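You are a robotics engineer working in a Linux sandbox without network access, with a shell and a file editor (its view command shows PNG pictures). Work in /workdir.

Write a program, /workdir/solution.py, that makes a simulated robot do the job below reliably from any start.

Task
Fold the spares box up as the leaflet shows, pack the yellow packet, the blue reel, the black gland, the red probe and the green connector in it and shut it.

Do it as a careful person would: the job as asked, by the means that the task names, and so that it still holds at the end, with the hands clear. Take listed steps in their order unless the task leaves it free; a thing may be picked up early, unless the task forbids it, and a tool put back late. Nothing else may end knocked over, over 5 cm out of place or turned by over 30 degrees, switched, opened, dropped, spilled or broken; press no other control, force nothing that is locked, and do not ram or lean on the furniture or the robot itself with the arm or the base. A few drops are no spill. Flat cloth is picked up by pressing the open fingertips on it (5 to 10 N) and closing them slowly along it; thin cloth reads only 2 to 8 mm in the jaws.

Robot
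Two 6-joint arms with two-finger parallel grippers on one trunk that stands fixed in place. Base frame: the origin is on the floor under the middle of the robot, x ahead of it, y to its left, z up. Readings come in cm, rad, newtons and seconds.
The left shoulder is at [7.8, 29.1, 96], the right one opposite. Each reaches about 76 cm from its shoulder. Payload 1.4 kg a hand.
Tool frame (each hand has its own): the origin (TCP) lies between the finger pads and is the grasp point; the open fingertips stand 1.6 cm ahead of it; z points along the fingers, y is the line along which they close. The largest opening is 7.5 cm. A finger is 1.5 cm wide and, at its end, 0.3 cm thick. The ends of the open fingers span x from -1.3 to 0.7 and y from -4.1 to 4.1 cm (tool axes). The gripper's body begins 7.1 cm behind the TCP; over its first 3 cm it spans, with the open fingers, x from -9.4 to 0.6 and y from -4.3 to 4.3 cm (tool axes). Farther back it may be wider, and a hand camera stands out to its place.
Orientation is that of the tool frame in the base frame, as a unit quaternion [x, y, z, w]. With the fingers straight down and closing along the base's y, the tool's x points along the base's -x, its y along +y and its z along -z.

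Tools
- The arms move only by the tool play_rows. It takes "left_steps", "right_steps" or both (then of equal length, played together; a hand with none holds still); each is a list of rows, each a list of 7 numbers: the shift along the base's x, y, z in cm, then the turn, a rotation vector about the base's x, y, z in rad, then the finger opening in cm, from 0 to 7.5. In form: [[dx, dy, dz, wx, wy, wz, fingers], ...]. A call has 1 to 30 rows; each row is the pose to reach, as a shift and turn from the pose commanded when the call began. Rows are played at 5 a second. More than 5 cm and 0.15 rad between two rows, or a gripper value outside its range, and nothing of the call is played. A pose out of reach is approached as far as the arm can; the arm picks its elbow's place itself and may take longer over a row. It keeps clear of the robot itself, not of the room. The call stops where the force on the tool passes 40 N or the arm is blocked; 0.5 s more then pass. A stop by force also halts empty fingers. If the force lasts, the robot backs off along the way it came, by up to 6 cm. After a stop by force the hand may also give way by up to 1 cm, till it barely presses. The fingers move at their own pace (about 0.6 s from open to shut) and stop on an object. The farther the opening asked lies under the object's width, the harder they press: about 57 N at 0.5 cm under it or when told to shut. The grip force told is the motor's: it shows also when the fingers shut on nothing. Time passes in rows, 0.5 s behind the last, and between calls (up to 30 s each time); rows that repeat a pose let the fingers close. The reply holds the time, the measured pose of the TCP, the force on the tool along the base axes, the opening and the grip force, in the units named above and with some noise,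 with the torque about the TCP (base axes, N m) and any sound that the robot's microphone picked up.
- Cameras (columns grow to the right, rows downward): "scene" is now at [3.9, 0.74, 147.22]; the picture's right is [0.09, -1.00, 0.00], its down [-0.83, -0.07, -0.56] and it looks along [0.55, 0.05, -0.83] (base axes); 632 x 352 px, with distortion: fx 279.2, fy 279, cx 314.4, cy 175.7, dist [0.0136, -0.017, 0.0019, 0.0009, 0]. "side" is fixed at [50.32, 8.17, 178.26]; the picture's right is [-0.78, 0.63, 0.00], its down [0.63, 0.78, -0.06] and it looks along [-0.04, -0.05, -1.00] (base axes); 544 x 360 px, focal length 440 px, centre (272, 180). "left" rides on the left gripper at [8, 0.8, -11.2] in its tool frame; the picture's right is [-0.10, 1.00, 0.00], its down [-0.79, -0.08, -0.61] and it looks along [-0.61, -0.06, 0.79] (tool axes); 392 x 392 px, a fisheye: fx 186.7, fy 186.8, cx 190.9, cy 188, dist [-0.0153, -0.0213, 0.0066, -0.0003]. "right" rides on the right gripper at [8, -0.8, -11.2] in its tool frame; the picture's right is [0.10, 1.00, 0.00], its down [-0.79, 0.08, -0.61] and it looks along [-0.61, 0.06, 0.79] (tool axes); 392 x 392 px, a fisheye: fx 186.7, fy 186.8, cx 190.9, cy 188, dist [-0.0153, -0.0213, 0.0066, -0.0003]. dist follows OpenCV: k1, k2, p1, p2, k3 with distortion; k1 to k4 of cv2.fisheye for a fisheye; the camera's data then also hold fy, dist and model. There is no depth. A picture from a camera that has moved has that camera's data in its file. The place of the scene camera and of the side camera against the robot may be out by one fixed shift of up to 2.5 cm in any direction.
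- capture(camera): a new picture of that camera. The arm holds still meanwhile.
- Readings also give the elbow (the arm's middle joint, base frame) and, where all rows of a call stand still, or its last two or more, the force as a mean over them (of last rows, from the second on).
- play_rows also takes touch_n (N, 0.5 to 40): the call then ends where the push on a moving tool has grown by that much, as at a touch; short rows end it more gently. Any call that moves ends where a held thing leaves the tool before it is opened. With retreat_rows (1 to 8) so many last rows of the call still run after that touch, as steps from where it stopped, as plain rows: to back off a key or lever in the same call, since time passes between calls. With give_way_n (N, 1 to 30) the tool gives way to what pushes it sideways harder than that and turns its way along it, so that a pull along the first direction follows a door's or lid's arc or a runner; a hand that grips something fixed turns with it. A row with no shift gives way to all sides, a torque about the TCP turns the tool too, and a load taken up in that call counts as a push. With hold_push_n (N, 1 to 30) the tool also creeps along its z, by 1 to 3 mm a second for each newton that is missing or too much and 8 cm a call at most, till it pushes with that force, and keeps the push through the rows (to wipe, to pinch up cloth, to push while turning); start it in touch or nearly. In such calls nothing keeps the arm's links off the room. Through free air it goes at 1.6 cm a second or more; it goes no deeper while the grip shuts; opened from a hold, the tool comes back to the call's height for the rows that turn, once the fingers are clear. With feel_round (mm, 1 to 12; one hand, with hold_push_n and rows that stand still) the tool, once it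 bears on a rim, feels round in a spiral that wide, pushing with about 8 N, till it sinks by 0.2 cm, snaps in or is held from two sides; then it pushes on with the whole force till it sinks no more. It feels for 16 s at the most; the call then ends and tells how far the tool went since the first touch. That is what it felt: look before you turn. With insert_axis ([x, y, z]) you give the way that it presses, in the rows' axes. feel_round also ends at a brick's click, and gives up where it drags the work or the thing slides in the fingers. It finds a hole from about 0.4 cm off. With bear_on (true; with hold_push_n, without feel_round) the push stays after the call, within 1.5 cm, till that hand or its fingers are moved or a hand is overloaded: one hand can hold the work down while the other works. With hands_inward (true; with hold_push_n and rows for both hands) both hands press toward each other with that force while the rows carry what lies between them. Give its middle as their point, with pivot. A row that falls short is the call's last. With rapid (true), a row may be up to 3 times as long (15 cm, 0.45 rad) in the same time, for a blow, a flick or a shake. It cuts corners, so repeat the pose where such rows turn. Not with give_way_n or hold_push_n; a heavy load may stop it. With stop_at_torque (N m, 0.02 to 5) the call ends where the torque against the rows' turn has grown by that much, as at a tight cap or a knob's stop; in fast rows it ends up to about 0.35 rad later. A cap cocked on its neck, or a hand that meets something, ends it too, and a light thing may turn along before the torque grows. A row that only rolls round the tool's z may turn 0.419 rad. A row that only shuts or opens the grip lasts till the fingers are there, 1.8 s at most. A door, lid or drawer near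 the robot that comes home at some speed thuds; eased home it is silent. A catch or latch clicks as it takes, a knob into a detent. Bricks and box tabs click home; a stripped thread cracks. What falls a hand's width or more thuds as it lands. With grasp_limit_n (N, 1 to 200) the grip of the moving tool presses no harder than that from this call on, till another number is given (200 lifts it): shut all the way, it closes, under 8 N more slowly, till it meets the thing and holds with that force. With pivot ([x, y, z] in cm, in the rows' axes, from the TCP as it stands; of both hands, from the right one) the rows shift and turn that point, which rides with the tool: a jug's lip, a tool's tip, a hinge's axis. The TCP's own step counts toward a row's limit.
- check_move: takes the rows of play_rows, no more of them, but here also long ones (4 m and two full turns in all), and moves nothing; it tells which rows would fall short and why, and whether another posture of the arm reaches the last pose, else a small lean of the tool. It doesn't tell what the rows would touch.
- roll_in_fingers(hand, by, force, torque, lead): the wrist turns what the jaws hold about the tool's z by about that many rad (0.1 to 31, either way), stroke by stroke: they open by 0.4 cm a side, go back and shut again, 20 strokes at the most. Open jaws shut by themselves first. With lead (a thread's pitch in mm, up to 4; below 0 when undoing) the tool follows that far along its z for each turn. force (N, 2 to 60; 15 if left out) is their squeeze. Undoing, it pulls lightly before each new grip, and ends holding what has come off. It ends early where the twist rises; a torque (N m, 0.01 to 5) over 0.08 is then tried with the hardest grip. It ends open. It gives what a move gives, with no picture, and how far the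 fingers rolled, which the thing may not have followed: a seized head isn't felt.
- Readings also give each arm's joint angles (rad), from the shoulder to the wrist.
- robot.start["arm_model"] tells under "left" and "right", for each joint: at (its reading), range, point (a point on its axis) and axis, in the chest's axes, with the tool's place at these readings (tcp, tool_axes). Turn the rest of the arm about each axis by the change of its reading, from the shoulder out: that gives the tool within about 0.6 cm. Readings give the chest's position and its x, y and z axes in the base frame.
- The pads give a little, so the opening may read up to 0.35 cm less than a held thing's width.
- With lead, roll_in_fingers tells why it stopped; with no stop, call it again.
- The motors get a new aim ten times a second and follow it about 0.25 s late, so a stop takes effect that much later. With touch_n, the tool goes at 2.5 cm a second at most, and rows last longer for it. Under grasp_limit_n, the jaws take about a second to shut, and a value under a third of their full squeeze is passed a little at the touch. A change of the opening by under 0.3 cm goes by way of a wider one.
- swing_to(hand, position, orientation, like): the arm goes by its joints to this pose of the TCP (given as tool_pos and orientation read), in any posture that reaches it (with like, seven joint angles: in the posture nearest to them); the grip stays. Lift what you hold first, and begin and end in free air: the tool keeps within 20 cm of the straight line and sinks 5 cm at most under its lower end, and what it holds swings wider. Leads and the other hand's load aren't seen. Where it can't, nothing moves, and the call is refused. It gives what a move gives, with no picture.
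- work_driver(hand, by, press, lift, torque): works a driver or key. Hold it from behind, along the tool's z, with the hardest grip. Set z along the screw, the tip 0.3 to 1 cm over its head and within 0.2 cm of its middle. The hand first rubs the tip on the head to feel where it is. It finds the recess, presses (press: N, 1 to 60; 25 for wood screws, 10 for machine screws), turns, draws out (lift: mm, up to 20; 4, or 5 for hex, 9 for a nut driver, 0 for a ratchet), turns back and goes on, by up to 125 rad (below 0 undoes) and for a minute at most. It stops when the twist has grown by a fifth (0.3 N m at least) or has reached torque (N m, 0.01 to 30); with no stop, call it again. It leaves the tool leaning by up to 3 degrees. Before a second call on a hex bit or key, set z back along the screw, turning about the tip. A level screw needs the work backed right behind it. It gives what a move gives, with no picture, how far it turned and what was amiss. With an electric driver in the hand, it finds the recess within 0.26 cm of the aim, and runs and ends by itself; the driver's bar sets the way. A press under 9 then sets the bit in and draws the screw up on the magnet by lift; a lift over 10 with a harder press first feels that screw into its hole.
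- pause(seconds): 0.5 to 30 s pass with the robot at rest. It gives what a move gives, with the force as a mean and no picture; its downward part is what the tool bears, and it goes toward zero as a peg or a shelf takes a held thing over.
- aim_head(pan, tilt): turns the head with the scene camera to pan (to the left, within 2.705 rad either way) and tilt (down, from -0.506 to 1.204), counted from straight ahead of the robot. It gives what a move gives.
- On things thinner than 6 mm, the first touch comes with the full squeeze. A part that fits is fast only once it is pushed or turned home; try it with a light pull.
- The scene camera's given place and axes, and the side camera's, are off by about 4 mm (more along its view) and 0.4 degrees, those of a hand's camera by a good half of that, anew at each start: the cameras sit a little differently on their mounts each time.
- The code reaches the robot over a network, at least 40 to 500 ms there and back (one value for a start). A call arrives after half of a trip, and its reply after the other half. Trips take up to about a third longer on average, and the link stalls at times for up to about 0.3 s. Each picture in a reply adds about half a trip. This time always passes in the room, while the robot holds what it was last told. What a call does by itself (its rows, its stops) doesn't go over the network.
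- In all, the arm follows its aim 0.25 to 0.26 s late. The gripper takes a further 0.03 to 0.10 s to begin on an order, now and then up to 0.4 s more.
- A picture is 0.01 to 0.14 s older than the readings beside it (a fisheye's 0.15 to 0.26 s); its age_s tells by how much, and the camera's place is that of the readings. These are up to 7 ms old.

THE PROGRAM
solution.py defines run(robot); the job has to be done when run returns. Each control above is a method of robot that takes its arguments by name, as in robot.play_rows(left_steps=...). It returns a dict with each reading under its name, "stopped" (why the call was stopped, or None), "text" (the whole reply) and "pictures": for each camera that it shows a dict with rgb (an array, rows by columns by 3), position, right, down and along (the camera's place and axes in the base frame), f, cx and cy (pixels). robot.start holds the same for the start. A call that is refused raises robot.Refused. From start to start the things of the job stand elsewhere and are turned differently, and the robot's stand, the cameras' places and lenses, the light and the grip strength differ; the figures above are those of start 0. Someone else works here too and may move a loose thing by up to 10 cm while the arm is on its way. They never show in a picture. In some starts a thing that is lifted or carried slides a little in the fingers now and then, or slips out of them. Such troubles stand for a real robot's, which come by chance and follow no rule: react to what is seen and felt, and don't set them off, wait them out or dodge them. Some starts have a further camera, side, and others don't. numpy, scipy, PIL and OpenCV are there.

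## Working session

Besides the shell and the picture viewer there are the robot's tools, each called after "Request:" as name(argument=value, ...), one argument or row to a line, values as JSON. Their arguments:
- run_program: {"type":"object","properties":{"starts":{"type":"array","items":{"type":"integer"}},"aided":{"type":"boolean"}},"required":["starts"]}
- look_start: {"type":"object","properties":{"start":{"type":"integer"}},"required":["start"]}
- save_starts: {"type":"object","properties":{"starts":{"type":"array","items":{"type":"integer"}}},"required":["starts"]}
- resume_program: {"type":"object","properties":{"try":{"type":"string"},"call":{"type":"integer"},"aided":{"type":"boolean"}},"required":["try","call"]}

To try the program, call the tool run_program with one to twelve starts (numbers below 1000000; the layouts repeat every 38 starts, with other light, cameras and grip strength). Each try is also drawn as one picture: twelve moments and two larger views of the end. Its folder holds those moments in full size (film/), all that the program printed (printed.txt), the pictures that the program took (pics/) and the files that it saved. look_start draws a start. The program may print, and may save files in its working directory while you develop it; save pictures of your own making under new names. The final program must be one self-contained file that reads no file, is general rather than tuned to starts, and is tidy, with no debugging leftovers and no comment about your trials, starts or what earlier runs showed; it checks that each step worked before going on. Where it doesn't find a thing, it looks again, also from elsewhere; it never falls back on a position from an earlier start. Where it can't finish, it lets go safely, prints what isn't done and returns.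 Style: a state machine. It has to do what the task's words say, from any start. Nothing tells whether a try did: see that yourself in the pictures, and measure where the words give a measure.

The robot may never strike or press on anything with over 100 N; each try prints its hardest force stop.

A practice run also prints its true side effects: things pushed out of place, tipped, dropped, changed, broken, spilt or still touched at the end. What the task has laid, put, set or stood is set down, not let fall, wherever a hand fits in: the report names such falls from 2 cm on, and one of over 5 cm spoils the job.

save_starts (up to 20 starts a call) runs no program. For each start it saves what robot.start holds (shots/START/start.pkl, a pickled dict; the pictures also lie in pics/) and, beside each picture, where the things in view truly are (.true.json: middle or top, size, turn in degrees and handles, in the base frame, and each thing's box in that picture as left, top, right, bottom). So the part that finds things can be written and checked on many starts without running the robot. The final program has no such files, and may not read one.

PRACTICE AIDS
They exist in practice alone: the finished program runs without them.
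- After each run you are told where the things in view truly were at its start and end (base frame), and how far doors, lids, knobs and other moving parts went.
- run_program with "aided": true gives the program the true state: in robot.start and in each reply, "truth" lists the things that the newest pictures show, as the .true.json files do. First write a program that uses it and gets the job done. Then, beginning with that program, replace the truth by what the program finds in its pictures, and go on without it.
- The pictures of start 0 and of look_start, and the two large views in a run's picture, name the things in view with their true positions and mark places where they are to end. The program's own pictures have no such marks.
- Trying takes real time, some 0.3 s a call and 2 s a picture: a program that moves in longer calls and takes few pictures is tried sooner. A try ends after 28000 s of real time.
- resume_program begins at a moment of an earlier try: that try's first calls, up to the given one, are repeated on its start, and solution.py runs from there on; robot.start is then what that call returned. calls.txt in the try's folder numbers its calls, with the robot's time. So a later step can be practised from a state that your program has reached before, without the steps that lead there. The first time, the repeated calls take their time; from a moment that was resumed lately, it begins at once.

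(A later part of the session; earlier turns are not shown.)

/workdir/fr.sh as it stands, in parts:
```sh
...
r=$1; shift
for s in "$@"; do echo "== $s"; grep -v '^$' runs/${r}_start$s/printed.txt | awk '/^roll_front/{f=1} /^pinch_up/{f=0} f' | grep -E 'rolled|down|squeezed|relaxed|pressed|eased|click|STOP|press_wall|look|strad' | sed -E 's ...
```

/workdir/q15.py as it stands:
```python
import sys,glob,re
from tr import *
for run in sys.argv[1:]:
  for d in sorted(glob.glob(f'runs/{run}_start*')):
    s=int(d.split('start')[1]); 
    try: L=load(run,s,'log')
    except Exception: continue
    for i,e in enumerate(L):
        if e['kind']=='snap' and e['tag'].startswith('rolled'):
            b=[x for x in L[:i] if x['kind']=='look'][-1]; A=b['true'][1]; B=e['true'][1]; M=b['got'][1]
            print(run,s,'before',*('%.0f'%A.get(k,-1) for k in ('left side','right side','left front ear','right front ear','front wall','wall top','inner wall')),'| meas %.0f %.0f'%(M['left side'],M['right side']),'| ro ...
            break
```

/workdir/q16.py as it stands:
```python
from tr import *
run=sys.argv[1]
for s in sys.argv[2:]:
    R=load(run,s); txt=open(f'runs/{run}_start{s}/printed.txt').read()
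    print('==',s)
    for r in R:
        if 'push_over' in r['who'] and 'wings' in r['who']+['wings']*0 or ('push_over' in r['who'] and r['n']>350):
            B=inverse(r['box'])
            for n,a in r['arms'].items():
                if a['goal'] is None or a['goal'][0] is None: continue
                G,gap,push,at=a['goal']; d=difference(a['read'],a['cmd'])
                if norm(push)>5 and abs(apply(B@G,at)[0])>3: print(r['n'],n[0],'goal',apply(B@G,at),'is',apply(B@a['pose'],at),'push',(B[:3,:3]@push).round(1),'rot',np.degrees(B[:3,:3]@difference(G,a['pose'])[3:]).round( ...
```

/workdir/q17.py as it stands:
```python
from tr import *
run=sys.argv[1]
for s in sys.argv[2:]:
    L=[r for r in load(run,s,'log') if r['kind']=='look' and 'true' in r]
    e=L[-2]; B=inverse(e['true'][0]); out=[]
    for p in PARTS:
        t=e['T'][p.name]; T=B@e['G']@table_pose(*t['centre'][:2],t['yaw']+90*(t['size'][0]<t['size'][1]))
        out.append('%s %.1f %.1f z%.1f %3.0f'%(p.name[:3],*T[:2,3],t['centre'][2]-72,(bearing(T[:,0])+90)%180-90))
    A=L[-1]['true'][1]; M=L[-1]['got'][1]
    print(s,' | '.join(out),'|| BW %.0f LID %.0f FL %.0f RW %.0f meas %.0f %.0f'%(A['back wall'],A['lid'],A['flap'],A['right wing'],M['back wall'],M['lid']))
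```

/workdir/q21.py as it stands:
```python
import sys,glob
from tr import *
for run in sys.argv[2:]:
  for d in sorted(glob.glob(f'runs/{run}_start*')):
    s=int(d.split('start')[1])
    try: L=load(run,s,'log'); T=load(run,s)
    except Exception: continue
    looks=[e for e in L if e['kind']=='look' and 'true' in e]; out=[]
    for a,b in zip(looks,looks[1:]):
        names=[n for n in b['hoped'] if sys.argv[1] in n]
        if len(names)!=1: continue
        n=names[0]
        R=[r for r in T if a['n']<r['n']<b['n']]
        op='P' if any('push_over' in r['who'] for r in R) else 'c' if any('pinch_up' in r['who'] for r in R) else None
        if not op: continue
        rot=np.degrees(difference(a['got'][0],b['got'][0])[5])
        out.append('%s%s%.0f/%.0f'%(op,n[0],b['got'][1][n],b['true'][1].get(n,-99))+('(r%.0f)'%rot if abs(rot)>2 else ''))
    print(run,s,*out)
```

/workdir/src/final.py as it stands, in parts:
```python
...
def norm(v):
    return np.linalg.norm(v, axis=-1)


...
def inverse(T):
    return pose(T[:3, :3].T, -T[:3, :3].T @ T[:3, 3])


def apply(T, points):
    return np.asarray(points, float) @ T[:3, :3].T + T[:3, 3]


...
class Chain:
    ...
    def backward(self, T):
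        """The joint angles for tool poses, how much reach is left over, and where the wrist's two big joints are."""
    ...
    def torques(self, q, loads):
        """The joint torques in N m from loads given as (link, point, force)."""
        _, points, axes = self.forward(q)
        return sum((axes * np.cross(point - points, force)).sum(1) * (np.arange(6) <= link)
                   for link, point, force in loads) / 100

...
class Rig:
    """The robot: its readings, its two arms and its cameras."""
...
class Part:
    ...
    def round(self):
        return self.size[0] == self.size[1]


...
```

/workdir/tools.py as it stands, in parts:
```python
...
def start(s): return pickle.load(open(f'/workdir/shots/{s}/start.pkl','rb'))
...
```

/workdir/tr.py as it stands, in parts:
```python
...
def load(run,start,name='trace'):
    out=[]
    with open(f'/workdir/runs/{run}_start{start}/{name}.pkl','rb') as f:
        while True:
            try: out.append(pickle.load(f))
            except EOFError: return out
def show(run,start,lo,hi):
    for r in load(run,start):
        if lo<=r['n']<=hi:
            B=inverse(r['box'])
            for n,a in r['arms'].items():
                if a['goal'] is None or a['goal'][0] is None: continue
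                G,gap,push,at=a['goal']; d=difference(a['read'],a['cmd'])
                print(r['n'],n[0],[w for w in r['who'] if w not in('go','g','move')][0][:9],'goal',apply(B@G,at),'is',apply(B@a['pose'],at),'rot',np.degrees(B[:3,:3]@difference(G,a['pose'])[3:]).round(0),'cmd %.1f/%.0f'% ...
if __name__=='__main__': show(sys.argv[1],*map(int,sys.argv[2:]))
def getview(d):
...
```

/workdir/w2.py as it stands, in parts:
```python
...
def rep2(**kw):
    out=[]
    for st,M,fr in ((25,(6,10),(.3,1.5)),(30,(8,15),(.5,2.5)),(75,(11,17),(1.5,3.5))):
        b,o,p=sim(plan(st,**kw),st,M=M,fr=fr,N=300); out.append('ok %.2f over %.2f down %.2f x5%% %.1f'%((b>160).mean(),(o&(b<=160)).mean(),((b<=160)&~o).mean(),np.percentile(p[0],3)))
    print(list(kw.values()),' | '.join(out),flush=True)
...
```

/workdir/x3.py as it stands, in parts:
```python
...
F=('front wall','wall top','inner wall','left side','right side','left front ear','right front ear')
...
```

```bash
cd /workdir; python3 q17.py 067 65 67 68 77 71 54 32 50 66 52 | cut -c1-220; python3 q21.py wing 067 | cut -c1-220; python3 q15.py 067; grep -H "STOP\|Stopped\|FINAL" runs/067_start*/printed.txt | sed 's#runs/067_##; s#/printed.txt##' | cut -c1-230
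```

```text
65 yel -3.9 -2.6 z1.3  -2 | blu -3.1 3.4 z1.2 -67 | bla 3.5 3.7 z1.4   6 | red 3.0 -2.8 z1.3   0 | gre 3.9 0.2 z1.3   1 || BW 87 LID 93 FL 87 RW 88 meas 84 99
67 yel -4.3 -2.6 z1.3   2 | blu -3.1 3.2 z1.2 -10 | bla 3.6 3.6 z1.4   3 | red 2.9 -2.9 z1.3   0 | gre 4.2 0.2 z1.3   0 || BW 88 LID 93 FL 87 RW 88 meas 86 97
68 yel -4.0 -2.6 z1.3  -1 | blu -3.0 3.2 z1.2 -54 | bla 3.6 3.2 z1.4  -0 | red 2.9 -3.1 z1.3   2 | gre 4.0 0.0 z1.3   0 || BW 87 LID 92 FL 87 RW 103 meas 84 95
77 yel -4.0 -2.7 z1.3  -0 | blu -3.2 3.3 z1.2 -46 | bla 3.4 3.2 z1.4  -2 | red 2.6 -3.0 z1.3  -0 | gre 4.0 0.1 z1.3   0 || BW 88 LID 93 FL 87 RW 102 meas 88 89
71 yel -4.0 -2.6 z1.3   0 | blu -3.2 2.9 z1.2  48 | bla 2.5 3.2 z1.4   1 | red 3.9 -3.0 z1.3   2 | gre 4.1 0.1 z1.3   0 || BW 87 LID 92 FL 87 RW 102 meas 84 97
54 yel -3.2 -2.5 z1.3   2 | blu -2.8 3.5 z1.2  90 | bla 3.5 3.4 z1.4   1 | red 3.2 -3.0 z1.3  -0 | gre 4.5 0.0 z1.3   1 || BW 87 LID 92 FL 88 RW 103 meas 88 92
32 yel -4.0 -2.5 z1.3  -1 | blu -2.9 3.2 z1.2  14 | bla 3.2 3.3 z1.4   2 | red 2.8 -3.0 z1.3  -1 | gre 4.1 0.1 z1.3  -1 || BW 87 LID 92 FL 88 RW 102 meas 88 93
50 yel -4.1 -2.5 z1.3  -1 | blu -2.9 3.9 z1.2 -54 | bla 3.4 3.4 z1.4  -1 | red 2.7 -3.3 z1.3   0 | gre 3.3 0.1 z1.3   0 || BW 88 LID 93 FL 87 RW 102 meas 86 95
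66 yel -3.6 -2.9 z1.3   0 | blu -3.3 3.1 z1.2  18 | bla 3.8 3.3 z1.4   1 | red 3.7 -3.0 z1.3   3 | gre 3.7 -0.0 z1.3   1 || BW 88 LID 93 FL 87 RW 88 meas 86 97
52 yel -3.9 -2.3 z1.3   1 | blu -3.1 3.6 z1.2 -83 | bla 3.3 3.5 z1.4  -0 | red 2.8 -3.1 z1.3   3 | gre 3.4 0.0 z1.3   1 || BW 87 LID 93 FL 87 RW 103 meas 88 93
067 32 cl10/9 cl13/12 cl24/24 cr11/12 cr28/30 Pl101/103 Pr108/103
067 50 cl19/19 cl32/32 cr18/21 cr36/37 Pl98/103 Pr112/103
067 52 cl1/1 cl12/11 cl28/28 cr20/22 cr38/40 Pl100/103 Pr106/103
067 54 cl12/11 cl28/28 cr22/22 cr38/36 Pl98/103 Pr104/103
067 65 cl-1/0 cl2/2 cl4/4 cl15/16 cl23/24(r-2) cr0/2 cr18/20 cr35/36 Pl100/103 Pr62/63 Pr68/67 Pr68/67 Pr68/68 Pr68/68 Pr68/68 Pr68/68 Pr62/67 cr88/84(r-3)
067 66 cl1/1 cl0/1 cl-0/0 cl3/4 cl25/25 cr1/2 cr22/23 cr41/42 Pl101/103 Pr68/68 Pr68/69 Pr70/70 Pr68/69 Pr68/70 Pr68/70 Pr68/70 Pr68/68 cr86/85(r-2)
067 67 cl6/6 cl6/7 cl22/23 cr16/18 cr28/33 cr68/71(r-2) Pl101/103 Pr68/67 Pr66/68 Pr68/69 Pr68/67 Pr66/67 Pr68/69 Pr68/68 Pr68/68 cr92/85(r-3)
067 68 cl9/10 cl26/27 cr12/13 cr26/27 cr48/50 Pl100/103 Pr106/103
067 71 cl7/8 cl20/23 cl32/36 cr17/19 cr35/34 Pl104/103 Pr68/68 Pr68/70 Pr104/103
067 77 cl3/4 cl22/23 cr17/19 cr34/36 Pl98/103 Pr106/103
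067 32 before 86 85 91 92 0 11 1 | meas 86 86 | rolled [ 3.9 -5.4  2.9] 90 98 26 90 90 91 93
067 50 before 86 86 94 94 0 12 2 | meas 88 84 | rolled [ 4.2 -5.3  2.6] 89 96 29 90 90 94 91
067 52 before 85 87 94 93 0 13 -1 | meas 86 86 | rolled [ 4.1 -5.5  2.7] 88 92 34 89 89 94 90
067 54 before 87 87 96 91 49 29 1 | meas 86 84 | rolled [ 4.  -5.4  4.2] 91 69 31 88 88 96 105
067 65 before 88 87 95 92 0 11 -0 | meas 88 88 | rolled [ 4.1 -5.3  3. ] 91 98 19 91 91 95 93
067 66 before 87 86 95 92 0 14 -1 | meas 86 86 | rolled [ 4.1 -5.2  3.1] 91 98 17 91 91 93 93
067 67 before 86 89 94 95 0 12 -1 | meas 88 86 | rolled [ 4.  -5.1  5.3] 92 64 9 86 88 94 123
067 68 before 87 89 95 95 0 14 -0 | meas 88 90 | rolled [ 4.1 -5.3  3.1] 91 98 18 91 91 95 93
067 71 before 86 89 94 94 0 13 -0 | meas 86 90 | rolled [ 3.9 -5.3  3.2] 91 98 18 91 91 94 93
067 77 before 87 84 92 90 0 12 0 | meas 86 84 | rolled [ 4.4 -5.4  2.8] 88 96 27 90 90 92 90
start32:   STOP 105 row 9 (left hand): the held thing left the tool; the commanded pose i [0.1, 0.3, 0.4] [-1.4, -0.7, -0.9]
start32:FINAL SHUT None FW=90 WT=85 IW=94 BW=87? LID=92 FL=88 LS=89? LFE=90 LBE=93? LW=103? RS=90 RFE=90 RBE=89? RW=102 @40.0,0.5,181 t0
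start50:   STOP 145 row 10 (left hand): the arm was blocked (hand on something outside);  [-0.1, -0.2, -1.1] [-0.2, 0.1, -0.3]
start50:   STOP 171 row 10 (left hand): the arm was blocked (hand on something outside);  [-0.2, 0.6, -0.9] [0.2, 0.1, 0.7]
start50:   STOP 376 row 8 (left hand): the held thing left the tool; the commanded pose i [-0.1, 0.7, -1.2] [0.6, 0.5, 0.0]
start50:   STOP 406 row 10 (right hand): the held thing left the tool; the commanded pose [0.7, -1.3, -0.3] [-1.1, -0.1, 0.7]
start50:FINAL SHUT None FW=90 WT=80 IW=99 BW=88? LID=93 FL=87 LS=89? LFE=90 LBE=94? LW=103? RS=90 RFE=90 RBE=92? RW=102 @45.0,0.4,179 t0
start52:   STOP 166 row 9 (left hand): the held thing left the tool; the commanded pose i [0.2, -0.6, -0.2] [0.0, 0.0, 0.5]
start52:   STOP 457 row 9 (right hand): the held thing left the tool; the commanded pose  [-0.5, -0.5, -0.1] [2.0, 0.5, -0.1]
start52:FINAL SHUT None FW=90 WT=81 IW=98 BW=87? LID=93 FL=87 LS=89? LFE=90 LBE=94? LW=103? RS=90 RFE=90 RBE=92? RW=103 @41.2,0.9,181 t0
start54:   STOP 364 row 27 (left hand): the force on the tool passed its limit at 41 N (t [-0.3, 0.2, 2.5] [-0.2, 1.1, 0.2]
start54:FINAL SHUT None FW=90 WT=80 IW=99 BW=87? LID=92 FL=88 LS=89? LFE=90 LBE=93? LW=103? RS=90 RFE=90 RBE=89? RW=103 @39.2,1.0,183 t0
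start65:FINAL SHUT None FW=90 WT=82 IW=98 BW=87? LID=93 FL=87 LS=89? LFE=90 LBE=94? LW=103? RS=90 RFE=90 RBE=91? RW=88 @39.4,-0.2,178 t0
start66:   STOP 365 row 10 (left hand): the arm was blocked (hand on something outside);  [0.5, 1.7, 0.5] [-0.2, -1.5, -0.1]
start66:   STOP 366 row 1 (left hand): the held thing left the tool; the commanded pose i [-0.5, 0.6, 1.2] [-0.5, 0.1, -1.1]
start66:   STOP 420 row 8 (left hand): the force on the tool passed its limit at 40 N (th [-3.4, 1.2, 0.7] [0.1, 0.3, 0.2]
start66:   STOP 657 row 9 (right hand): the arm was blocked (hand on something outside);  [0.8, -0.7, 0.6] [0.1, 0.9, -1.5]
start66:FINAL SHUT None FW=90 WT=80 IW=99 BW=88 LID=93 FL=87 LS=90 LFE=90? LBE=90 LW=102 RS=90 RFE=90? RBE=90 RW=88 @40.9,0.4,177 t0
start67:   STOP 401 row 5 (left hand): the force on the tool passed its limit at 40 N (th [-0.6, 0.5, 3.6] [-0.9, -0.1, 0.8]
start67:FINAL SHUT None FW=90 WT=82 IW=97 BW=88? LID=93 FL=87 LS=89? LFE=90 LBE=94? LW=103? RS=90 RFE=90 RBE=92? RW=88 @40.6,0.3,178 t0
start68:   STOP 535 row 10 (right hand): the arm was blocked (hand on something outside); [-0.4, -0.4, 0.6] [0.9, -0.6, -1.2]
start68:   STOP 559 row 10 (right hand): the arm was blocked (hand on something outside); [0.4, 0.0, 0.5] [0.0, -0.7, -1.1]
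start68:FINAL SHUT None FW=90 WT=82 IW=98 BW=87? LID=92 FL=87 LS=89? LFE=90 LBE=94? LW=103? RS=90 RFE=90 RBE=93? RW=103 @39.8,2.3,181 t0
start71:   STOP 529 row 9 (right hand): the held thing left the tool; the commanded pose  [0.5, 0.5, -0.1] [0.0, -0.1, 0.8]
start71:FINAL SHUT None FW=90 WT=81 IW=98 BW=87? LID=92 FL=87 LS=89? LFE=90 LBE=94? LW=103? RS=90 RFE=90 RBE=90? RW=102 @39.3,1.8,179 t0
start77:   STOP 608 row 10 (right hand): the arm was blocked (hand on something outside); [0.2, -0.2, -0.4] [0.1, -0.2, -1.1]
start77:   STOP 632 row 10 (right hand): the arm was blocked (hand on something outside); [0.6, 0.0, 0.5] [0.4, 0.1, -1.6]
start77:FINAL SHUT None FW=90 WT=80 IW=99 BW=88 LID=93 FL=87 LS=89? LFE=90 LBE=94? LW=103? RS=90 RFE=90 RBE=90 RW=102 @40.6,0.2,181 t0
```

View /workdir/runs/067_start66/film.png

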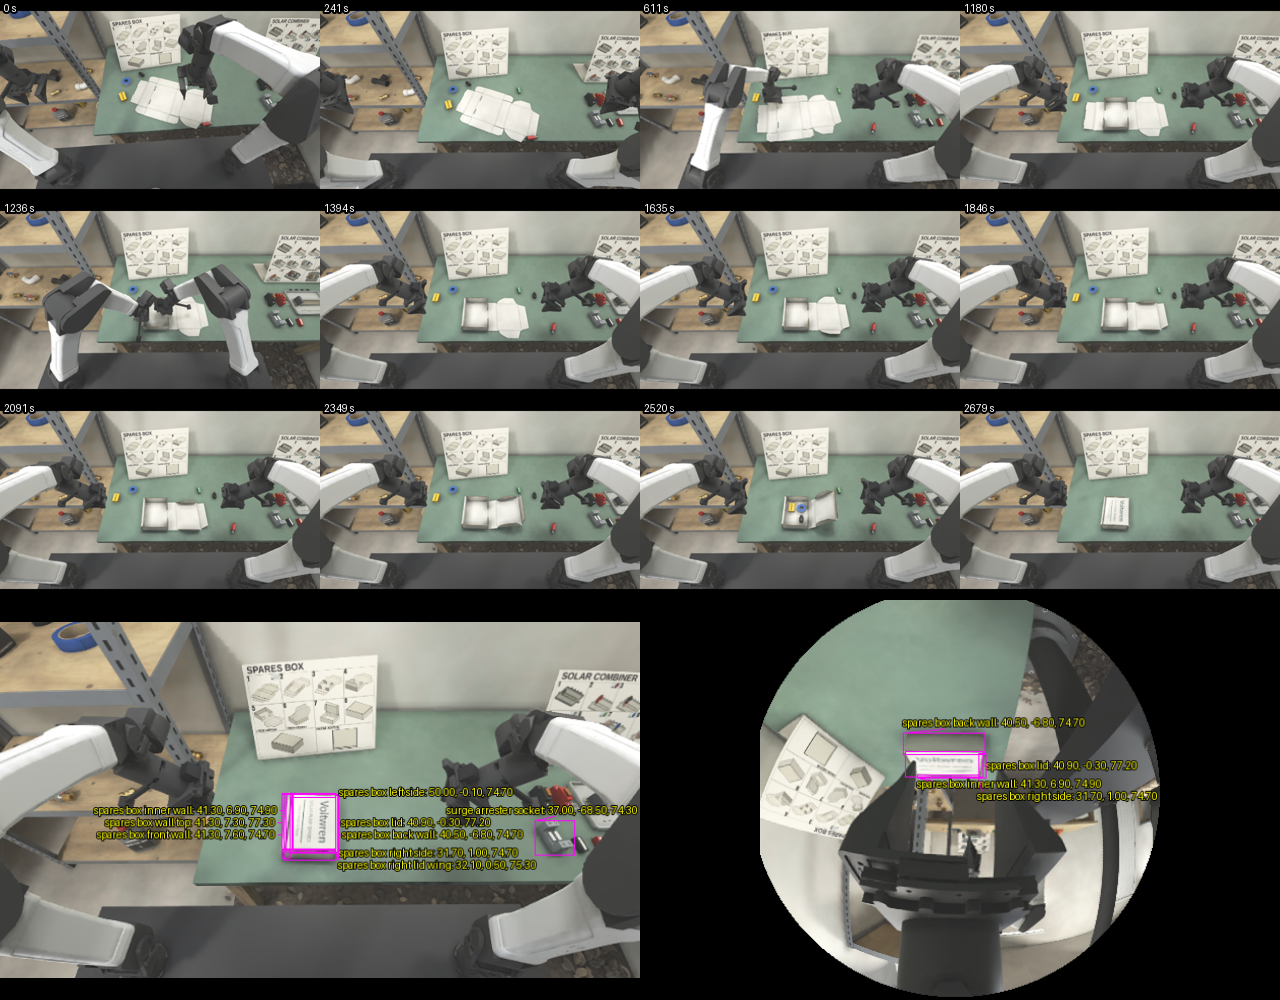

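```bash
cd /workdir; for s in 65 66 67 71 68 32; do python3 q16.py 067 $s | grep -v "l goal" | grep -v "goal \[ *-\?6.01" | sed -n 1,5p | cut -c1-175; done; for s in 54 67; do grep -A14 "STOP \(364\|401\)" runs/067_start$s/printed.txt | cut -c1-190; done
```

```text
== 65
506 r goal [-6.3  21.    1.17] is [-5.05 21.24  0.71] push [ 6.9  0.  -9.8] rot [ 1. -3.  1.] cmd 7.2/14 F [-7.  0. 12.] z [-0.  -0.3 -1. ] x [-0.  -1.   0.3]
524 r goal [ 6.33 21.    1.29] is [-0.25 21.38  1.04] push [-6.9 -0.  -9.8] rot [ 2. 14.  1.] cmd 0.2/0 F [ 1. -0.  1.] z [ 0.2 -0.5 -0.9] x [ 0.1  0.9 -0.5]
541 r goal [ 6.3  21.    1.17] is [ 1.24 22.75  0.85] push [-6.9 -0.  -9.8] rot [ 5. 10. -3.] cmd 0.2/0 F [-1.  0.  0.] z [-0.  -0.3 -1. ] x [ 0.  -1.   0.3]
560 r goal [ 6.3  21.    1.17] is [ 1.3  22.69  0.98] push [-6.9 -0.  -9.8] rot [ 5. 10. -3.] cmd 0.4/1 F [ 1. -0.  1.] z [-0.  -0.3 -1. ] x [ 0.  -1.   0.3]
== 66
769 r goal [-6.3  21.    1.17] is [-5.28 21.17  0.8 ] push [ 6.9 -0.  -9.8] rot [ 1. -3.  1.] cmd 7.4/14 F [-7.  0. 12.] z [ 0.  -0.3 -1. ] x [-0.  -1.   0.3]
787 r goal [ 6.3  21.    1.17] is [ 1.42 22.44  1.01] push [-6.9  0.  -9.8] rot [ 4. 10. -2.] cmd 0.6/1 F [ 0. -1.  0.] z [ 0.  -0.3 -1. ] x [ 0.  -1.   0.3]
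805 r goal [ 6.3  21.    1.17] is [ 1.41 22.93  0.81] push [-6.9  0.  -9.8] rot [ 5. 10. -3.] cmd 0.2/0 F [-1. -1.  0.] z [ 0.  -0.3 -1. ] x [ 0.  -1.   0.3]
824 r goal [ 6.3  21.    1.17] is [ 1.31 22.7   0.6 ] push [-6.9  0.  -9.8] rot [ 5. 10. -3.] cmd 0.3/1 F [0. 0. 0.] z [ 0.  -0.3 -1. ] x [ 0.  -1.   0.3]
== 67
573 r goal [-6.3  21.    1.17] is [-5.35 21.2   0.86] push [ 6.8 -0.  -9.7] rot [ 1. -2.  0.] cmd 7.4/14 F [-8.  2. 11.] z [ 0.  -0.3 -1. ] x [-0.  -1.   0.3]
591 r goal [ 6.3  21.    1.17] is [ 1.45 22.8   0.77] push [-6.9  0.  -9.8] rot [ 5.  9. -3.] cmd 0.3/1 F [ 0. -0. -1.] z [ 0.  -0.3 -1. ] x [ 0.  -1.   0.3]
609 r goal [ 6.3  21.    1.17] is [ 1.36 22.88  0.62] push [-6.9  0.  -9.8] rot [ 5. 10. -3.] cmd 0.1/0 F [ 1. -1.  0.] z [ 0.  -0.3 -1. ] x [ 0.  -1.   0.3]
627 r goal [ 6.3  21.    1.17] is [ 1.32 22.83  0.75] push [-6.9  0.  -9.8] rot [ 5. 10. -3.] cmd 0.2/0 F [ 0. -1.  0.] z [ 0.  -0.3 -1. ] x [ 0.  -1.   0.3]
== 71
351 r goal [6.03 3.   2.37] is [6.25 2.98 2.72] push [ -7.2   0.  -13.5] rot [ 0.  0. -0.] cmd 4.4/8 F [ 8.  1. 15.] z [ 0.  -0.5 -0.9] x [ 0.   0.9 -0.5]
594 r goal [-6.3  21.    1.17] is [-5.74 21.2   0.73] push [ 6.8 -0.  -9.7] rot [ 1. -1.  1.] cmd 7.9/16 F [-7.  1. 10.] z [ 0.  -0.3 -1. ] x [-0.  -1.   0.3]
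617 r goal [ 6.3  21.    1.17] is [ 1.2  22.68  1.06] push [-6.9  0.  -9.8] rot [ 5. 10. -3.] cmd 0.3/0 F [-0.  1.  1.] z [ 0.  -0.3 -1. ] x [ 0.  -1.   0.3]
635 r goal [ 6.3  21.    1.17] is [ 1.33 22.82  0.67] push [-6.9  0.  -9.8] rot [ 5. 10. -3.] cmd 0.2/0 F [ 0.  0. -0.] z [ 0.  -0.3 -1. ] x [ 0.  -1.   0.3]
== 68
663 r goal [-6.3  21.    1.17] is [-5.41 21.06  0.81] push [ 6.9  0.  -9.8] rot [ 1. -2.  1.] cmd 7.7/15 F [-6.  1. 11.] z [-0.  -0.3 -1. ] x [-0.  -1.   0.3]
684 r goal [ 6.3  21.    1.17] is [ 4.08 22.19  0.92] push [-6.9 -0.  -9.8] rot [ 3.  5. -1.] cmd 2.7/5 F [5. 0. 5.] z [-0.  -0.3 -1. ] x [ 0.  -1.   0.3]
== 32
526 r goal [-6.3  21.    1.17] is [-5.57 21.04  0.82] push [ 6.9 -0.  -9.8] rot [ 1. -2.  1.] cmd 7.7/15 F [-7. -1. 11.] z [ 0.  -0.3 -1. ] x [-0.  -1.   0.3]
545 r goal [ 6.3  21.    1.17] is [ 5.02 21.74  0.97] push [-6.9  0.  -9.8] rot [ 2.  3. -1.] cmd 3.9/8 F [ 8. -0.  8.] z [ 0.  -0.3 -1. ] x [ 0.  -1.   0.3]
   STOP 364 row 27 (left hand): the force on the tool passed its limit at 41 N (t [-0.3, 0.2, 2.5] [-0.2, 1.1, 0.2]
recover
  look 839s FW=52/49 WT=17/29 IW=11/1 @40.0,0.2,182 
roll_front
     rolled [ 4.  -5.4  4.2] FW=91 WT=69 IW=31 LS=88 RS=88 LFE=96? RFE=105 @39.6,0.0,181 t0 gap 3.92 f0 [-3.7, 7.4, 15.9] [-1.2, 0.9, 21.4]
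     down 0 8 [ 4.6 -6.1  1.2] FW=89 WT=97 IW=53 LS=91 RS=90 LFE=96? RFE=91 @39.6,0.0,181 t0 gap 3.99 f1 [1.0, -2.2, 3.0] [-0.3, -0.9, 20.1]
lock_front
     squeezed [ 4.4 -6.7  1.4] FW=90 WT=66 IW=114 LS=90 RS=90 LFE=96? RFE=90 @39.6,0.0,181 t0 gap 0.82 f56 [-0.2, -1.9, 2.8] [0.1, 0.0, 18.7]
     relaxed 0.05 [ 4.2 -6.7  1.4] FW=90 WT=70 IW=110 LS=89 RS=89 LFE=96? RFE=90 @39.6,0.0,181 t0 gap 0.91 f15 [-1.5, -0.1, 1.2] [0.6, -0.5, 19.8]
     eased [ 4.4 -6.7  1.3] FW=90 WT=70 IW=110 LS=89 RS=89 LFE=96? RFE=90 @39.6,0.0,181 t0 gap 0.91 f15 [-1.0, 0.4, 10.8] [-0.3, 1.1, 18.3]
     squeezed [ 3.7 -6.6  1.8] FW=90 WT=68 IW=112 LS=89? RS=88 LFE=90 RFE=90 @39.6,0.0,181 t0 gap 0.85 f56 [-0.2, -1.1, 5.3] [0.5, 0.5, 19.3]
     relaxed 0.12 [ 3.6 -6.6  1.7] FW=90 WT=70 IW=104 LS=89? RS=88 LFE=90 RFE=90 @39.6,0.0,181 t0 gap 0.92 f12 [-1.1, 0.6, 4.0] [-1.3, -0.1, 20.0]
     eased [ 4.7 -6.8  0.3] FW=90 WT=70 IW=109 LS=88 RS=88 LFE=90? RFE=90 @39.6,0.0,181 t0 gap 1.32 f1 [-0.8, -1.3, 3.0] [-0.7, 0.0, 19.4]
     squeezed [ 3.9 -6.7  1.4] FW=90 WT=70 IW=110 LS=88 RS=88 LFE=90? RFE=90 @39.6,0.0,181 t0 gap 0.82 f56 [0.7, -1.0, 1.3] [0.5, 0.3, 19.8]
     relaxed 0.02 [ 4.  -6.7  1.2] FW=90 WT=71 IW=109 LS=88 RS=88 LFE=90? RFE=90 @39.6,0.0,181 t0 gap 0.85 f28 [0.3, -0.8, -0.1] [-0.1, -0.1, 19.6]
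   STOP 401 row 5 (left hand): the force on the tool passed its limit at 40 N (th [-0.6, 0.5, 3.6] [-0.9, -0.1, 0.8]
     down -5 17.5 [ 4.9 -6.5  0.3] FW=89 WT=96 IW=63 LS=91 RS=90 LFE=94? RFE=90 @40.4,-0.1,182 t0 gap 3.74 f3 [1.9, -5.2, 6.6] [-0.8, 0.0, 21.6]
lock_front
     squeezed [ 4.6 -6.4  0.6] FW=90 WT=70 IW=110 LS=90 RS=90 LFE=94? RFE=90 @40.4,-0.1,182 t0 gap 0.85 f51 [0.3, -2.4, 2.1] [-0.3, 0.6, 22.2]
     relaxed 0.05 [ 4.7 -6.4  0.5] FW=90 WT=69 IW=109 LS=90 RS=90 LFE=94? RFE=90 @40.4,-0.1,182 t0 gap 1.02 f8 [0.1, -1.4, 1.1] [-0.9, -0.2, 22.8]
     eased [ 4.8 -6.5  0.2] FW=90 WT=78 IW=102 LS=90 RS=90 LFE=94? RFE=90 @40.4,-0.1,182 t0 gap 0.92 f5 [1.5, -1.5, 6.0] [-1.4, 0.6, 22.1]
   ! 414 ['heard: click, click']
     squeezed [ 4.3 -6.4  0.7] FW=90 WT=80 IW=100 LS=90 RS=90 LFE=94? RFE=90 @40.4,-0.1,182 t0 gap 0.85 f51 [0.3, -1.4, 1.7] [-0.4, -0.2, 22.3]
     relaxed 0.12 [ 4.2 -6.4  0.6] FW=90 WT=81 IW=100 LS=90 RS=90 LFE=94? RFE=90 @40.4,-0.1,182 t0 gap 0.94 f4 [1.2, -0.8, 0.5] [-0.4, 0.4, 22.2]
     eased [ 4.5 -6.5  0.2] FW=90 WT=81 IW=100 LS=90 RS=90 LFE=94? RFE=90 @40.4,-0.1,182 t0 gap 0.94 f4 [1.2, -2.0, 7.6] [-1.0, 0.6, 22.1]
     let go [ 7.7 -7.4  8. ] FW=90 WT=81 IW=98 LS=90 RS=90 LFE=94? RFE=90 @40.4,-0.1,182 t0 gap 6.52 f0 [1.1, -0.8, -0.4] [-0.7, -0.1, 22.7]
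  look 947s FW=88/90 WT=90/81 IW=96/98 @40.5,0.3,182 
pinch_up right left wing 0 0
   <right (1, 0, 0) 4.2>
  look 991s WT=90/81 LW=6/6 @40.5,0.2,182 
```

```bash
cd /workdir; grep -B1 -A3 "push_over right right wing" runs/067_start66/printed.txt | cut -c1-150 | head -24; python3 - <<'E'
from tr import *
show('067',66,783,789)
show('067',32,543,546)
E
cat x4.py
```

```text
  look 1728s WT=90/80 LW=101/103 @40.0,1.3,179 
push_over right right wing 165 16 12
   <right (0, 18, 90) 1.9>
  look 1787s WT=90/80 RW=68/68 @39.9,1.3,179 
push_over right right wing 165 18 12
   <right (0, 18, 90) 1.9>
  look 1846s WT=90/80 RW=68/69 @39.9,1.3,180 
push_over right right wing 165 13 12
   <right (0, 18, 90) 1.9>
  look 1906s WT=90/80 RW=70/70 @39.9,1.2,180 
push_over right right wing 165 16 12
   <right (0, 18, 90) 1.9>
  look 1969s WT=90/80 RW=68/69 @39.9,1.3,180 
push_over right right wing 165 18 12
   <right (0, 18, 90) 2.2>
  look 2028s WT=90/80 RW=68/70 @39.9,1.3,180 
push_over right right wing 165 13 12
   <right (0, 18, 90) 2.0>
  look 2090s WT=90/80 RW=68/70 @39.9,1.3,180 
push_over right right wing 165 16 12
   <right (0, 18, 90) 2.0>
  look 2150s WT=90/80 RW=68/70 @39.9,1.3,180 
push_over right right wing 165 18 12
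   <right (0, 18, 90) 1.9>
784 r travel goal [14.29 21.    9.26] is [14.21 20.88  9.27] rot [-0.  0.  0.] cmd 0.2/0 gap 0 0.02 41.2 F [-1.  1.  1.] 
785 r settle goal [14.29 21.    1.96] is [14.17 20.89  1.96] rot [-0.  0.  0.] cmd 0.2/0 gap 0 0.02 40.4 F [-1.  0.  1.] 
786 r settle goal [14.29 21.    1.96] is [14.37 21.09  1.92] rot [-0.  0. -0.] cmd 0.1/0 gap 0 0.02 40.8 F [ 1. -0.  1.] 
787 r push_over goal [ 6.3  21.    1.17] is [ 1.42 22.44  1.01] rot [ 4. 10. -2.] cmd 0.6/1 gap 0 0.02 40.6 F [ 0. -1.  0.] 
789 r push_over goal [10.52 24.    8.03] is [10.8  23.92  7.77] rot [ 0. -0.  0.] cmd 0.4/1 gap 0 0.02 40.6 F [ 1. -1. -1.] 
543 r settle goal [14.92 21.    1.17] is [14.89 20.89  1.29] rot [-0.  0. -0.] cmd 0.2/0 gap 0 0.01 1.9 F [-0.  1.  2.] 
544 r settle goal [14.92 21.    1.17] is [15.   20.98  1.15] rot [-0. -0. -0.] cmd 0.1/1 gap 0 0.01 2.4 F [ 1. -0.  1.] 
545 r push_over goal [ 6.3  21.    1.17] is [ 5.02 21.74  0.97] rot [ 2.  3. -1.] cmd 3.9/8 gap 0 0.01 1.8 F [ 8. -0.  8.] 
D.cache=True
# wall-top crease and wings only, with looks along the wing's push
def sides(s):
    if s.start_crease(s.hands.front_arm,'wall top','far side',10.5): return State.SIDES
    return State.WINGS
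Job.sides=sides
_w=Job.wings
def wings(s):
    s.bench.box.angles['front wall']=71 if False else s.bench.box.angles['front wall']
    hands=s.hands; names=('left wing','right wing')[::int(hands.sense)]
    if any(s.start_crease(hands.lid_arm,*c) for c in zip(names,('square','lid'),(21,28))): return State.WINGS
    for name in names:
        if s.angles[name]<85:
            s.must(f'folding the {name}',3); s.bring('square')
            with s.bench.working(wished(name)):
                hands.hold_down(hands.front_arm,9,22); D.wing=name
                hands.push_over(hands.lid_arm,name,165,(13,9,16)[(s.tries[f'folding the {name}']-1)%3],9.5); D.wing=None
                hands.front_arm.rise()
            return State.WINGS
    return State.DONE
Job.wings=wings; D.wing=None
_go=Arm.go
def go(s,*ways,**k):
    if D.wing and k.get('hold')==2 and len(ways)>9 and START in (36,12,24):
        B=inverse(D.job.bench.box.pose)
        for a,b in ((0,4),(4,7),(7,9),(9,11),(11,12),(12,13)):
            _go(s,*ways[a:b],step=1,hold=1); w=ways[b-1]
            snap('goal %s is %s'%(apply(B,w.point),apply(B@s.pose(w.push),w.at)),(D.wing,'lid'))
        return
    return _go(s,*ways,**k)
Arm.go=go
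```

```bash
cd /workdir; grep -n "def \|STIFF\|^class " p/2_arm.py | head -50; sed -n '/def aim/,/def [b-z]/p' p/2_arm.py | head -30
```

```text
7:SERVO_STIFFNESS = vec(80, 80, 80, 10, 10, 10)                    # N m per rad
13:def lattice(xs, ys, zs):
26:def finger_section(back):
37:class Way:
45:    def to(cls, point, R, gap=None, push=(0, 0, 0), at=TIP):
48:    def moved(self, shift, gap=None):
53:    def point(self):
57:class Chain:
60:    def __init__(self, model, side):
71:    def forward(self, q):
81:    def backward(self, T):
104:    def torques(self, q, loads):
110:    def flex(self, q, push, at):
117:    def displaced(self, T, q, change):
121:class Arm:
128:    def __init__(self, rig, name, side):
139:    def set_errors(self, errors):
144:    def read(self, what):
148:    def gap(self):
151:    def reading(self):
154:    def pose(self, push=np.zeros(3), reading=None):
160:    def hides(self, eye, point):
167:    def joints(self, T):
170:    def aim(self, way):
174:        change = self.trim - self.offsets - self.chain.flex(q, way.push, way.at) + load / SERVO_STIFFNESS
177:    def eased(self, way):
182:    def margin(self, ways, obstacles=np.zeros((0, 3))):
198:    def choose(self, plan, options, enough=1.5, **around):
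210:    def plan(self, plan, options, enough=1.5):
213:    def go(self, *ways, **options):
216:    def follow(self, *ways, **options):
224:    def grip(self, gap, **options):
228:    def settle(self, way, limit=0.04):
231:    def press(self, way):
238:    def leave(self, *shifts, step=3):
243:    def rise(self, shift=(0, 0, 0)):
246:    def resync(self):
257:    def aloft(self, T, height):
267:    def route(self, way, height):
277:    def travel(self, way, height=None):
281:class Rig:
284:    def __init__(self, robot):
294:    def clearance(self, points):
300:    def take(self, reply):
305:    def pause(self, seconds):
308:    def view(self, arm=None):
315:    def camera_pose(self, view):
320:    def travel(self, goals, height=None):
333:    def settle(self, goals, limit):
347:    def rows(paths, first, step, ramp, hold):
    def aim(self, way):
        """The pose to command so that the tool comes to the waypoint and pushes as asked."""
        T, q = inverse(self.base) @ way.pose, self.joints(way.pose)
        load = self.chain.torques(q, [(5, apply(T, way.at), way.push)])
        change = self.trim - self.offsets - self.chain.flex(q, way.push, way.at) + load / SERVO_STIFFNESS
        return self.chain.displaced(T, q, change)

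    def eased(self, way):
```

```bash
cd /workdir; cat > wsim.py <<'E'
import numpy as np, pickle
from tr import *
s_=lambda a:np.sin(np.radians(a)); c_=lambda a:np.cos(np.radians(a))
def jac(run,start,n):
    S=pickle.load(open(f'/workdir/shots/{start%38}/start.pkl','rb'))
    r=[r for r in load(run,start) if r['n']==n][0]; G,gap,push,at=r['arms']['right']['goal']
    class R: start=S
    ch=Rig(R).arms[1].chain; q=ch.backward(G); q=q[0] if isinstance(q,tuple) else q; p=apply(G,at); B=r['box']
    out=B[:3,0]*np.sign(apply(inverse(B),p)[0])
    J=np.array([ch.torques(q,[(5,p,d)]) for d in (out,Z)])*100
    return J
L=4.27
FP=np.array([[-.3,0],[.3,0],[-.7,1.6],[.7,1.6]])
def bear(fold,moment,bite,smooth):
    rad=np.array([c_(fold),s_(fold)]); nrm=np.array([-s_(fold),c_(fold)]); edge=rad*L+[0,.14]
    if fold>90:
        p=edge-rad*bite-nrm*((FP@nrm).max()+.14)
        lever=L-bite if not smooth else np.interp(fold,smooth,(L-.5,L-bite))
        return p,nrm*moment/lever
    depth=min(bite,edge[1]-.45); hw=np.interp(depth,(0,1.6,3.6),(.3,.7,1.3))
    p=edge+[hw+.14/s_(fold),-depth]; sl=min(90-fold,30); lever=(L-1.3*(fold/90)**4*(not smooth))*s_(fold+sl)
    return p,np.array([-c_(sl),s_(sl)])*moment/lever
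def plan(start,moment,bite,force,ang,smooth=None,top=165,bite2=None,drag=0):
    W=[bear(f,moment*min((f-start+5)/55,.5+f/260),np.interp(f,(90,135),(bite,bite2 or bite)),smooth) for f in np.linspace(start,135,10)]
    W=[(p,f-[0,drag*np.linalg.norm(f)*(i>4)]) for i,(p,f) in enumerate(W)]
    down=force*np.array([-s_(ang),-c_(ang)])
    for sh in (.5,1): W.append((bear(135+(top-135)*sh,0,bite2 or bite,smooth)[0],W[9][1]*(1-sh)+down*sh))
    return [(W[0][0]+[1.5,0],np.zeros(2))]+W+[W[-1]]*2
KQ=np.array([80,80,80,10,10,10.])[:,None]*100
def sim(W,start,J,N=300,seed=0,M=(8,14),log=False):
    r=np.random.default_rng(seed); U=lambda a,b:r.uniform(a,b,N)
    k=U(*M)/65; mu=U(.5,.8); band=np.array([U(15,60) for _ in range(3)]+[U(2,10) for _ in range(3)]); bias=band*r.uniform(-1,1,(6,N)); off=r.normal(0,.12,(2,N))
    C=J@(J.T/KQ); Ji=(J.T/KQ)@np.linalg.inv(C)
    th=np.full(N,float(start)); peak=th/.57+12; q=np.zeros((6,N)); p0=W[0][0][:,None]+off; ft=np.zeros(N); best=th.copy(); kc=150; over=np.zeros(N,bool); p=p0
    for a,b in zip(W,W[1:]):
        n=int(200+400*np.linalg.norm(b[0]-a[0]))
        for i in range(n):
            u=i/n; g=(a[0]*(1-u)+b[0]*u-W[0][0])[:,None]; ff=(a[1]*(1-u)+b[1]*u)[:,None]
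            rad=np.array([c_(th),s_(th)]); nrm=np.array([-s_(th),c_(th)])
            c=p+np.array([[-.3],[-.14]]); rr=(c*rad).sum(0); pen=(c*nrm).sum(0)+.14
            on1=(pen>0)&(pen<.4)&(rr<L)&(rr>0)
            e=rad*L+np.array([[0],[.14]]); h=e[1]-p[1]; pen2=(e[0]+.14-(p[0]-.3-.26*h))*.968
            on2=(pen2>0)&(h>0)&(pen2<.4)&(th<104.5)&(~on1|(pen2>pen))
            on1&=~on2
            Nn=np.where(on1,pen,np.where(on2,pen2,0))*kc
            n_=np.where(on2,np.array([[-.968],[-.252]]),nrm); t_=np.array([n_[1],-n_[0]])
            arm=np.where(on2,rad*L,rad*rr-nrm*.14)
            ft=np.clip(ft,-mu*Nn,mu*Nn); F=n_*Nn+t_*ft
            Mw=arm[0]*F[1]-arm[1]*F[0]-k*(th-.57*(peak-12))-np.maximum(0,th-172)*3
            dth=Mw*.02
            f=ff-F; f[1]+=kc*np.maximum(0,np.where(p[0]<0,.28,0)-p[1])
            t=KQ*(Ji@g-q)+J.T@f+bias
            dq=np.sign(t)*np.maximum(0,abs(t)-band)/KQ*.004; dp=J@dq
            rel=dp-np.radians(dth)*np.array([-arm[1],arm[0]]); ft=ft+kc*(rel*t_).sum(0)
            q=q+dq; p=p0+J@q; th=th+dth; peak=np.maximum(peak,th); best=np.maximum(best,th); over|=(th>100)&(rr>L)&~on2
        if log: print(b[0].round(2),b[1].round(1),np.median(p,1).round(2),np.percentile(th,(5,50,95)).round(0),np.percentile(rr,(5,50,95)).round(1))
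    return best,over,p
JS={'far':jac('067',66,769),'near':jac('067',66,787)}
def rep(M=(8,14),**kw):
    out=[]
    for n,st in (('far',25),('near',37),('near',68)):
        b,o,p=sim(plan(st,**kw),st,JS[n],M=M); out.append(n+' ok %.2f over %.2f down %.2f'%((b>160).mean(),(o&(b<=160)).mean(),((b<=160)&~o).mean()))
    print(M,list(kw.values()),' | '.join(out),flush=True)
if __name__=='__main__':
    for n,J in JS.items(): C=J@(J.T/KQ); print(n,C.round(2).tolist(),C@[-6.9,-9.8])
    for M in ((6,9),(9,13)):
        rep(M,moment=16,bite=1.3,bite2=1.7,force=9.5,ang=15)
        rep(M,moment=16,bite=1.7,force=12,ang=35)
E
time python3 wsim.py
```

```text
far [[0.85, 0.2], [0.2, 0.32]] [-7.87 -4.57]
near [[0.9, -0.15], [-0.15, 0.2]] [-4.81 -0.94]
(6, 9) [16, 1.3, 1.7, 9.5, 15] far ok 1.00 over 0.00 down 0.00 | near ok 0.93 over 0.07 down 0.00 | near ok 0.95 over 0.05 down 0.00
(6, 9) [16, 1.7, 12, 35] far ok 1.00 over 0.00 down 0.00 | near ok 0.84 over 0.16 down 0.00 | near ok 0.87 over 0.13 down 0.00
(9, 13) [16, 1.3, 1.7, 9.5, 15] far ok 1.00 over 0.00 down 0.00 | near ok 1.00 over 0.00 down 0.00 | near ok 1.00 over 0.00 down 0.00
(9, 13) [16, 1.7, 12, 35] far ok 1.00 over 0.00 down 0.00 | near ok 1.00 over 0.00 down 0.00 | near ok 1.00 over 0.00 down 0.00
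real	0m33.142s
user	0m33.208s
sys	0m0.092s
```

```bash
cd /workdir; for s in 36 12 24; do grep -E "goal .* is|push_over" runs/065_start$s/printed.txt | cut -c1-130 | head -15; done; grep -n "wing" p/3_box.py
```

```text
push_over left right wing 165 13 9.5
     goal [11.9 21.   1.6] is [12.1 21.1  1.9] RW=44 LID=2 @39.2,-6.5,0 t0 gap 0.01 f28 [2.8, -0.1, -0.2] [-0.6, -0.5, 21.5]
     goal [ 9.7 21.   2.4] is [ 9.8 21.2  2.9] RW=80 @39.2,-6.5,0 t0 gap 0.01 f27 [5.3, 1.9, 2.4] [-0.2, -0.3, 20.4]
     goal [ 8.3 21.   2.4] is [ 7.3 21.3  2.2] RW=126 @39.2,-6.5,0 t0 gap 0.01 f27 [4.1, 1.1, 1.2] [-0.1, -0.5, 21.6]
     goal [ 7.5 21.   2.1] is [ 6.6 21.3  1.6] RW=145 @39.2,-6.5,0 t0 gap 0.01 f27 [2.9, -0.5, 3.0] [-0.9, -0.8, 21.4]
     goal [ 7.  21.   1.7] is [ 6.2 21.4  0.8] RW=164 @39.2,-6.5,0 t0 gap 0.01 f27 [-1.0, -0.8, 4.2] [-0.8, 0.2, 20.9]
     goal [ 6.6 21.   1.2] is [ 6.1 21.4  0.4] RW=172 @39.2,-6.5,0 t0 gap 0.01 f27 [0.1, -0.5, 3.9] [0.4, -0.3, 20.9]
push_over left left wing 165 13 9.5
     goal [-11.9  21.    1.8] is [-12.   21.    1.7] LW=51 @39.2,-6.5,0 t0 gap 0.01 f27 [0.4, -1.4, -0.9] [0.8, -0.2, 20.0]
     goal [-9.5 21.   2.4] is [-8.6 21.1  2.6] LW=101 @39.2,-6.5,0 t0 gap 0.01 f27 [-5.2, -1.1, 0.6] [0.5, 0.2, 20.2]
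     goal [-8.2 21.   2.4] is [-8.  21.1  2.4] LW=115 @39.2,-6.5,0 t0 gap 0.01 f27 [-5.3, -0.3, 3.1] [0.2, -0.2, 20.8]
     goal [-7.4 21.   2.1] is [-7.8 21.4  1.8] LW=124 @39.2,-6.5,0 t0 gap 0.01 f27 [-4.7, -0.2, 3.9] [0.3, -0.1, 20.9]
     goal [-6.9 21.   1.7] is [-8.8 22.   0.6] LW=106 @39.2,-6.5,0 t0 gap 0.01 f28 [-2.4, -1.7, 1.8] [0.0, -0.7, 20.7]
     goal [-6.6 21.   1.1] is [-8.9 22.5 -0.1] LW=108 @39.2,-6.5,0 t0 gap 0.01 f27 [-2.0, -0.5, 7.1] [-0.5, -0.3, 19.8]
push_over left left wing 165 9 9.5
push_over right left wing 165 13 9.5
     goal [-12.5  21.    1.4] is [-12.7  20.9   1.3] LW=39 @41.2,-0.9,179 t0 gap 0.00 f0 [-0.8, 0.1, 21.0] [2.5, 0.0, 0.1]
     goal [-9.9 21.   2.4] is [-10.3  21.    2.6] LW=80 @41.2,-0.9,179 t0 gap 0.00 f0 [-0.1, -1.3, 19.9] [4.2, -0.8, 1.9]
     goal [-8.4 21.   2.4] is [-7.5 21.   2.1] LW=132 @41.2,-0.9,179 t0 gap 0.00 f0 [-0.2, -0.2, 20.8] [4.8, -0.6, 1.8]
     goal [-7.4 21.   2.1] is [-6.8 21.1  1.2] LW=158 @41.2,-0.9,179 t0 gap 0.00 f0 [-0.1, 0.7, 20.2] [4.6, 0.0, 2.2]
     goal [-6.9 21.   1.7] is [-6.6 21.1  0.7] LW=172 @41.2,-0.9,179 t0 gap 0.00 f0 [-0.1, -1.0, 19.1] [2.5, -0.4, 4.4]
     goal [-6.6 21.   1.1] is [-6.7 21.1  0.6] LW=172 @41.2,-0.9,179 t0 gap 0.00 f0 [0.9, -0.4, 19.3] [1.7, -0.6, 10.2]
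push_over right right wing 165 13 9.5
     goal [11.9 21.   1.8] is [12.  21.   1.6] RW=47 @41.2,-0.9,179 t0 gap 0.00 f0 [-0.1, -0.2, 21.3] [-0.4, 0.2, -0.3]
     goal [ 9.6 21.   2.4] is [ 8.5 21.   2.7] RW=100 @41.2,-0.9,179 t0 gap 0.00 f0 [-0.2, -0.2, 21.5] [-3.0, 0.3, 1.3]
     goal [ 8.2 21.   2.4] is [ 7.7 21.1  2.4] RW=118 @41.2,-0.9,179 t0 gap 0.00 f0 [-0.9, 0.0, 21.6] [-3.3, 0.5, 3.8]
     goal [ 7.4 21.   2.1] is [ 7.4 21.2  1.8] RW=132 @41.2,-0.9,179 t0 gap 0.00 f0 [-0.5, 0.5, 21.5] [-2.7, 1.1, 2.6]
     goal [ 6.9 21.   1.7] is [ 8.5 21.5  0.8] RW=108 @41.2,-0.9,179 t0 gap 0.00 f0 [0.0, 0.9, 22.6] [-4.1, 0.2, 4.3]
     goal [ 6.6 21.   1.1] is [ 9.2 22.2 -0.4] RW=106 @41.2,-0.9,179 t0 gap 0.00 f0 [0.6, -0.4, 21.9] [-0.6, -0.2, 2.4]
push_over right right wing 165 9 9.5
push_over right left wing 165 13 9.5
     goal [-12.4  21.    1.6] is [-12.7  20.9   1.3] LW=49 @40.4,0.2,179 t0 gap 0.01 f0 [0.0, 0.6, 19.5] [1.9, -0.3, -0.6]
     goal [-10.1  21.    2.4] is [-10.3  20.9   2.5] LW=85 @40.4,0.2,179 t0 gap 0.01 f0 [0.3, -0.5, 20.5] [3.4, -0.2, 3.2]
     goal [-8.5 21.   2.5] is [-8.3 20.9  2.2] LW=114 @40.4,0.2,179 t0 gap 0.01 f0 [-0.2, 0.7, 20.4] [5.2, 0.5, 4.3]
     goal [-7.4 21.   2.1] is [-7.6 21.   1.7] LW=137 @40.4,0.2,179 t0 gap 0.01 f0 [0.0, 0.2, 20.4] [3.7, 1.3, 4.4]
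     goal [-6.9 21.   1.7] is [-7.2 21.   1.2] LW=159 @40.4,0.2,179 t0 gap 0.01 f0 [-0.3, -1.1, 20.6] [1.5, 1.0, 5.3]
     goal [-6.6 21.   1.1] is [-7.1 21.1  0.7] LW=172 @40.4,0.2,179 t0 gap 0.01 f0 [-0.2, 0.7, 19.8] [0.9, 0.5, 8.8]
push_over right right wing 165 13 9.5
     goal [12.  21.   1.8] is [12.2 21.   1.7] RW=48 @40.4,0.2,179 t0 gap 0.01 f0 [-0.1, 0.5, 20.7] [-1.5, -0.3, 0.7]
     goal [ 9.6 21.   2.4] is [ 8.7 21.1  2.7] RW=101 @40.4,0.2,179 t0 gap 0.01 f0 [0.3, -0.9, 21.1] [-4.1, -0.4, 1.6]
     goal [ 8.2 21.   2.4] is [ 8.  21.1  2.5] RW=115 @40.4,0.2,179 t0 gap 0.01 f0 [1.0, -1.5, 21.0] [-4.5, -0.5, 3.8]
     goal [ 7.4 21.   2.1] is [ 7.3 21.1  2. ] RW=135 @40.4,0.2,179 t0 gap 0.01 f0 [-0.5, 0.2, 20.9] [-2.8, 0.5, 4.1]
     goal [ 6.9 21.   1.7] is [ 7.  21.1  1.4] RW=152 @40.4,0.2,179 t0 gap 0.01 f0 [0.5, 0.1, 21.2] [-2.1, 0.6, 4.0]
     goal [ 6.6 21.   1.1] is [ 6.8 21.2  0.7] RW=172 @40.4,0.2,179 t0 gap 0.01 f0 [0.1, 0.3, 20.7] [-0.2, 1.8, 6.5]
38:        yield beside('wing', 'lid', (8.68, 20.5), (1, 0), 4.27, (8.68, 13.15), (9.7, 13.35), (10.5, 13.9), (11.5, 15.1),
```

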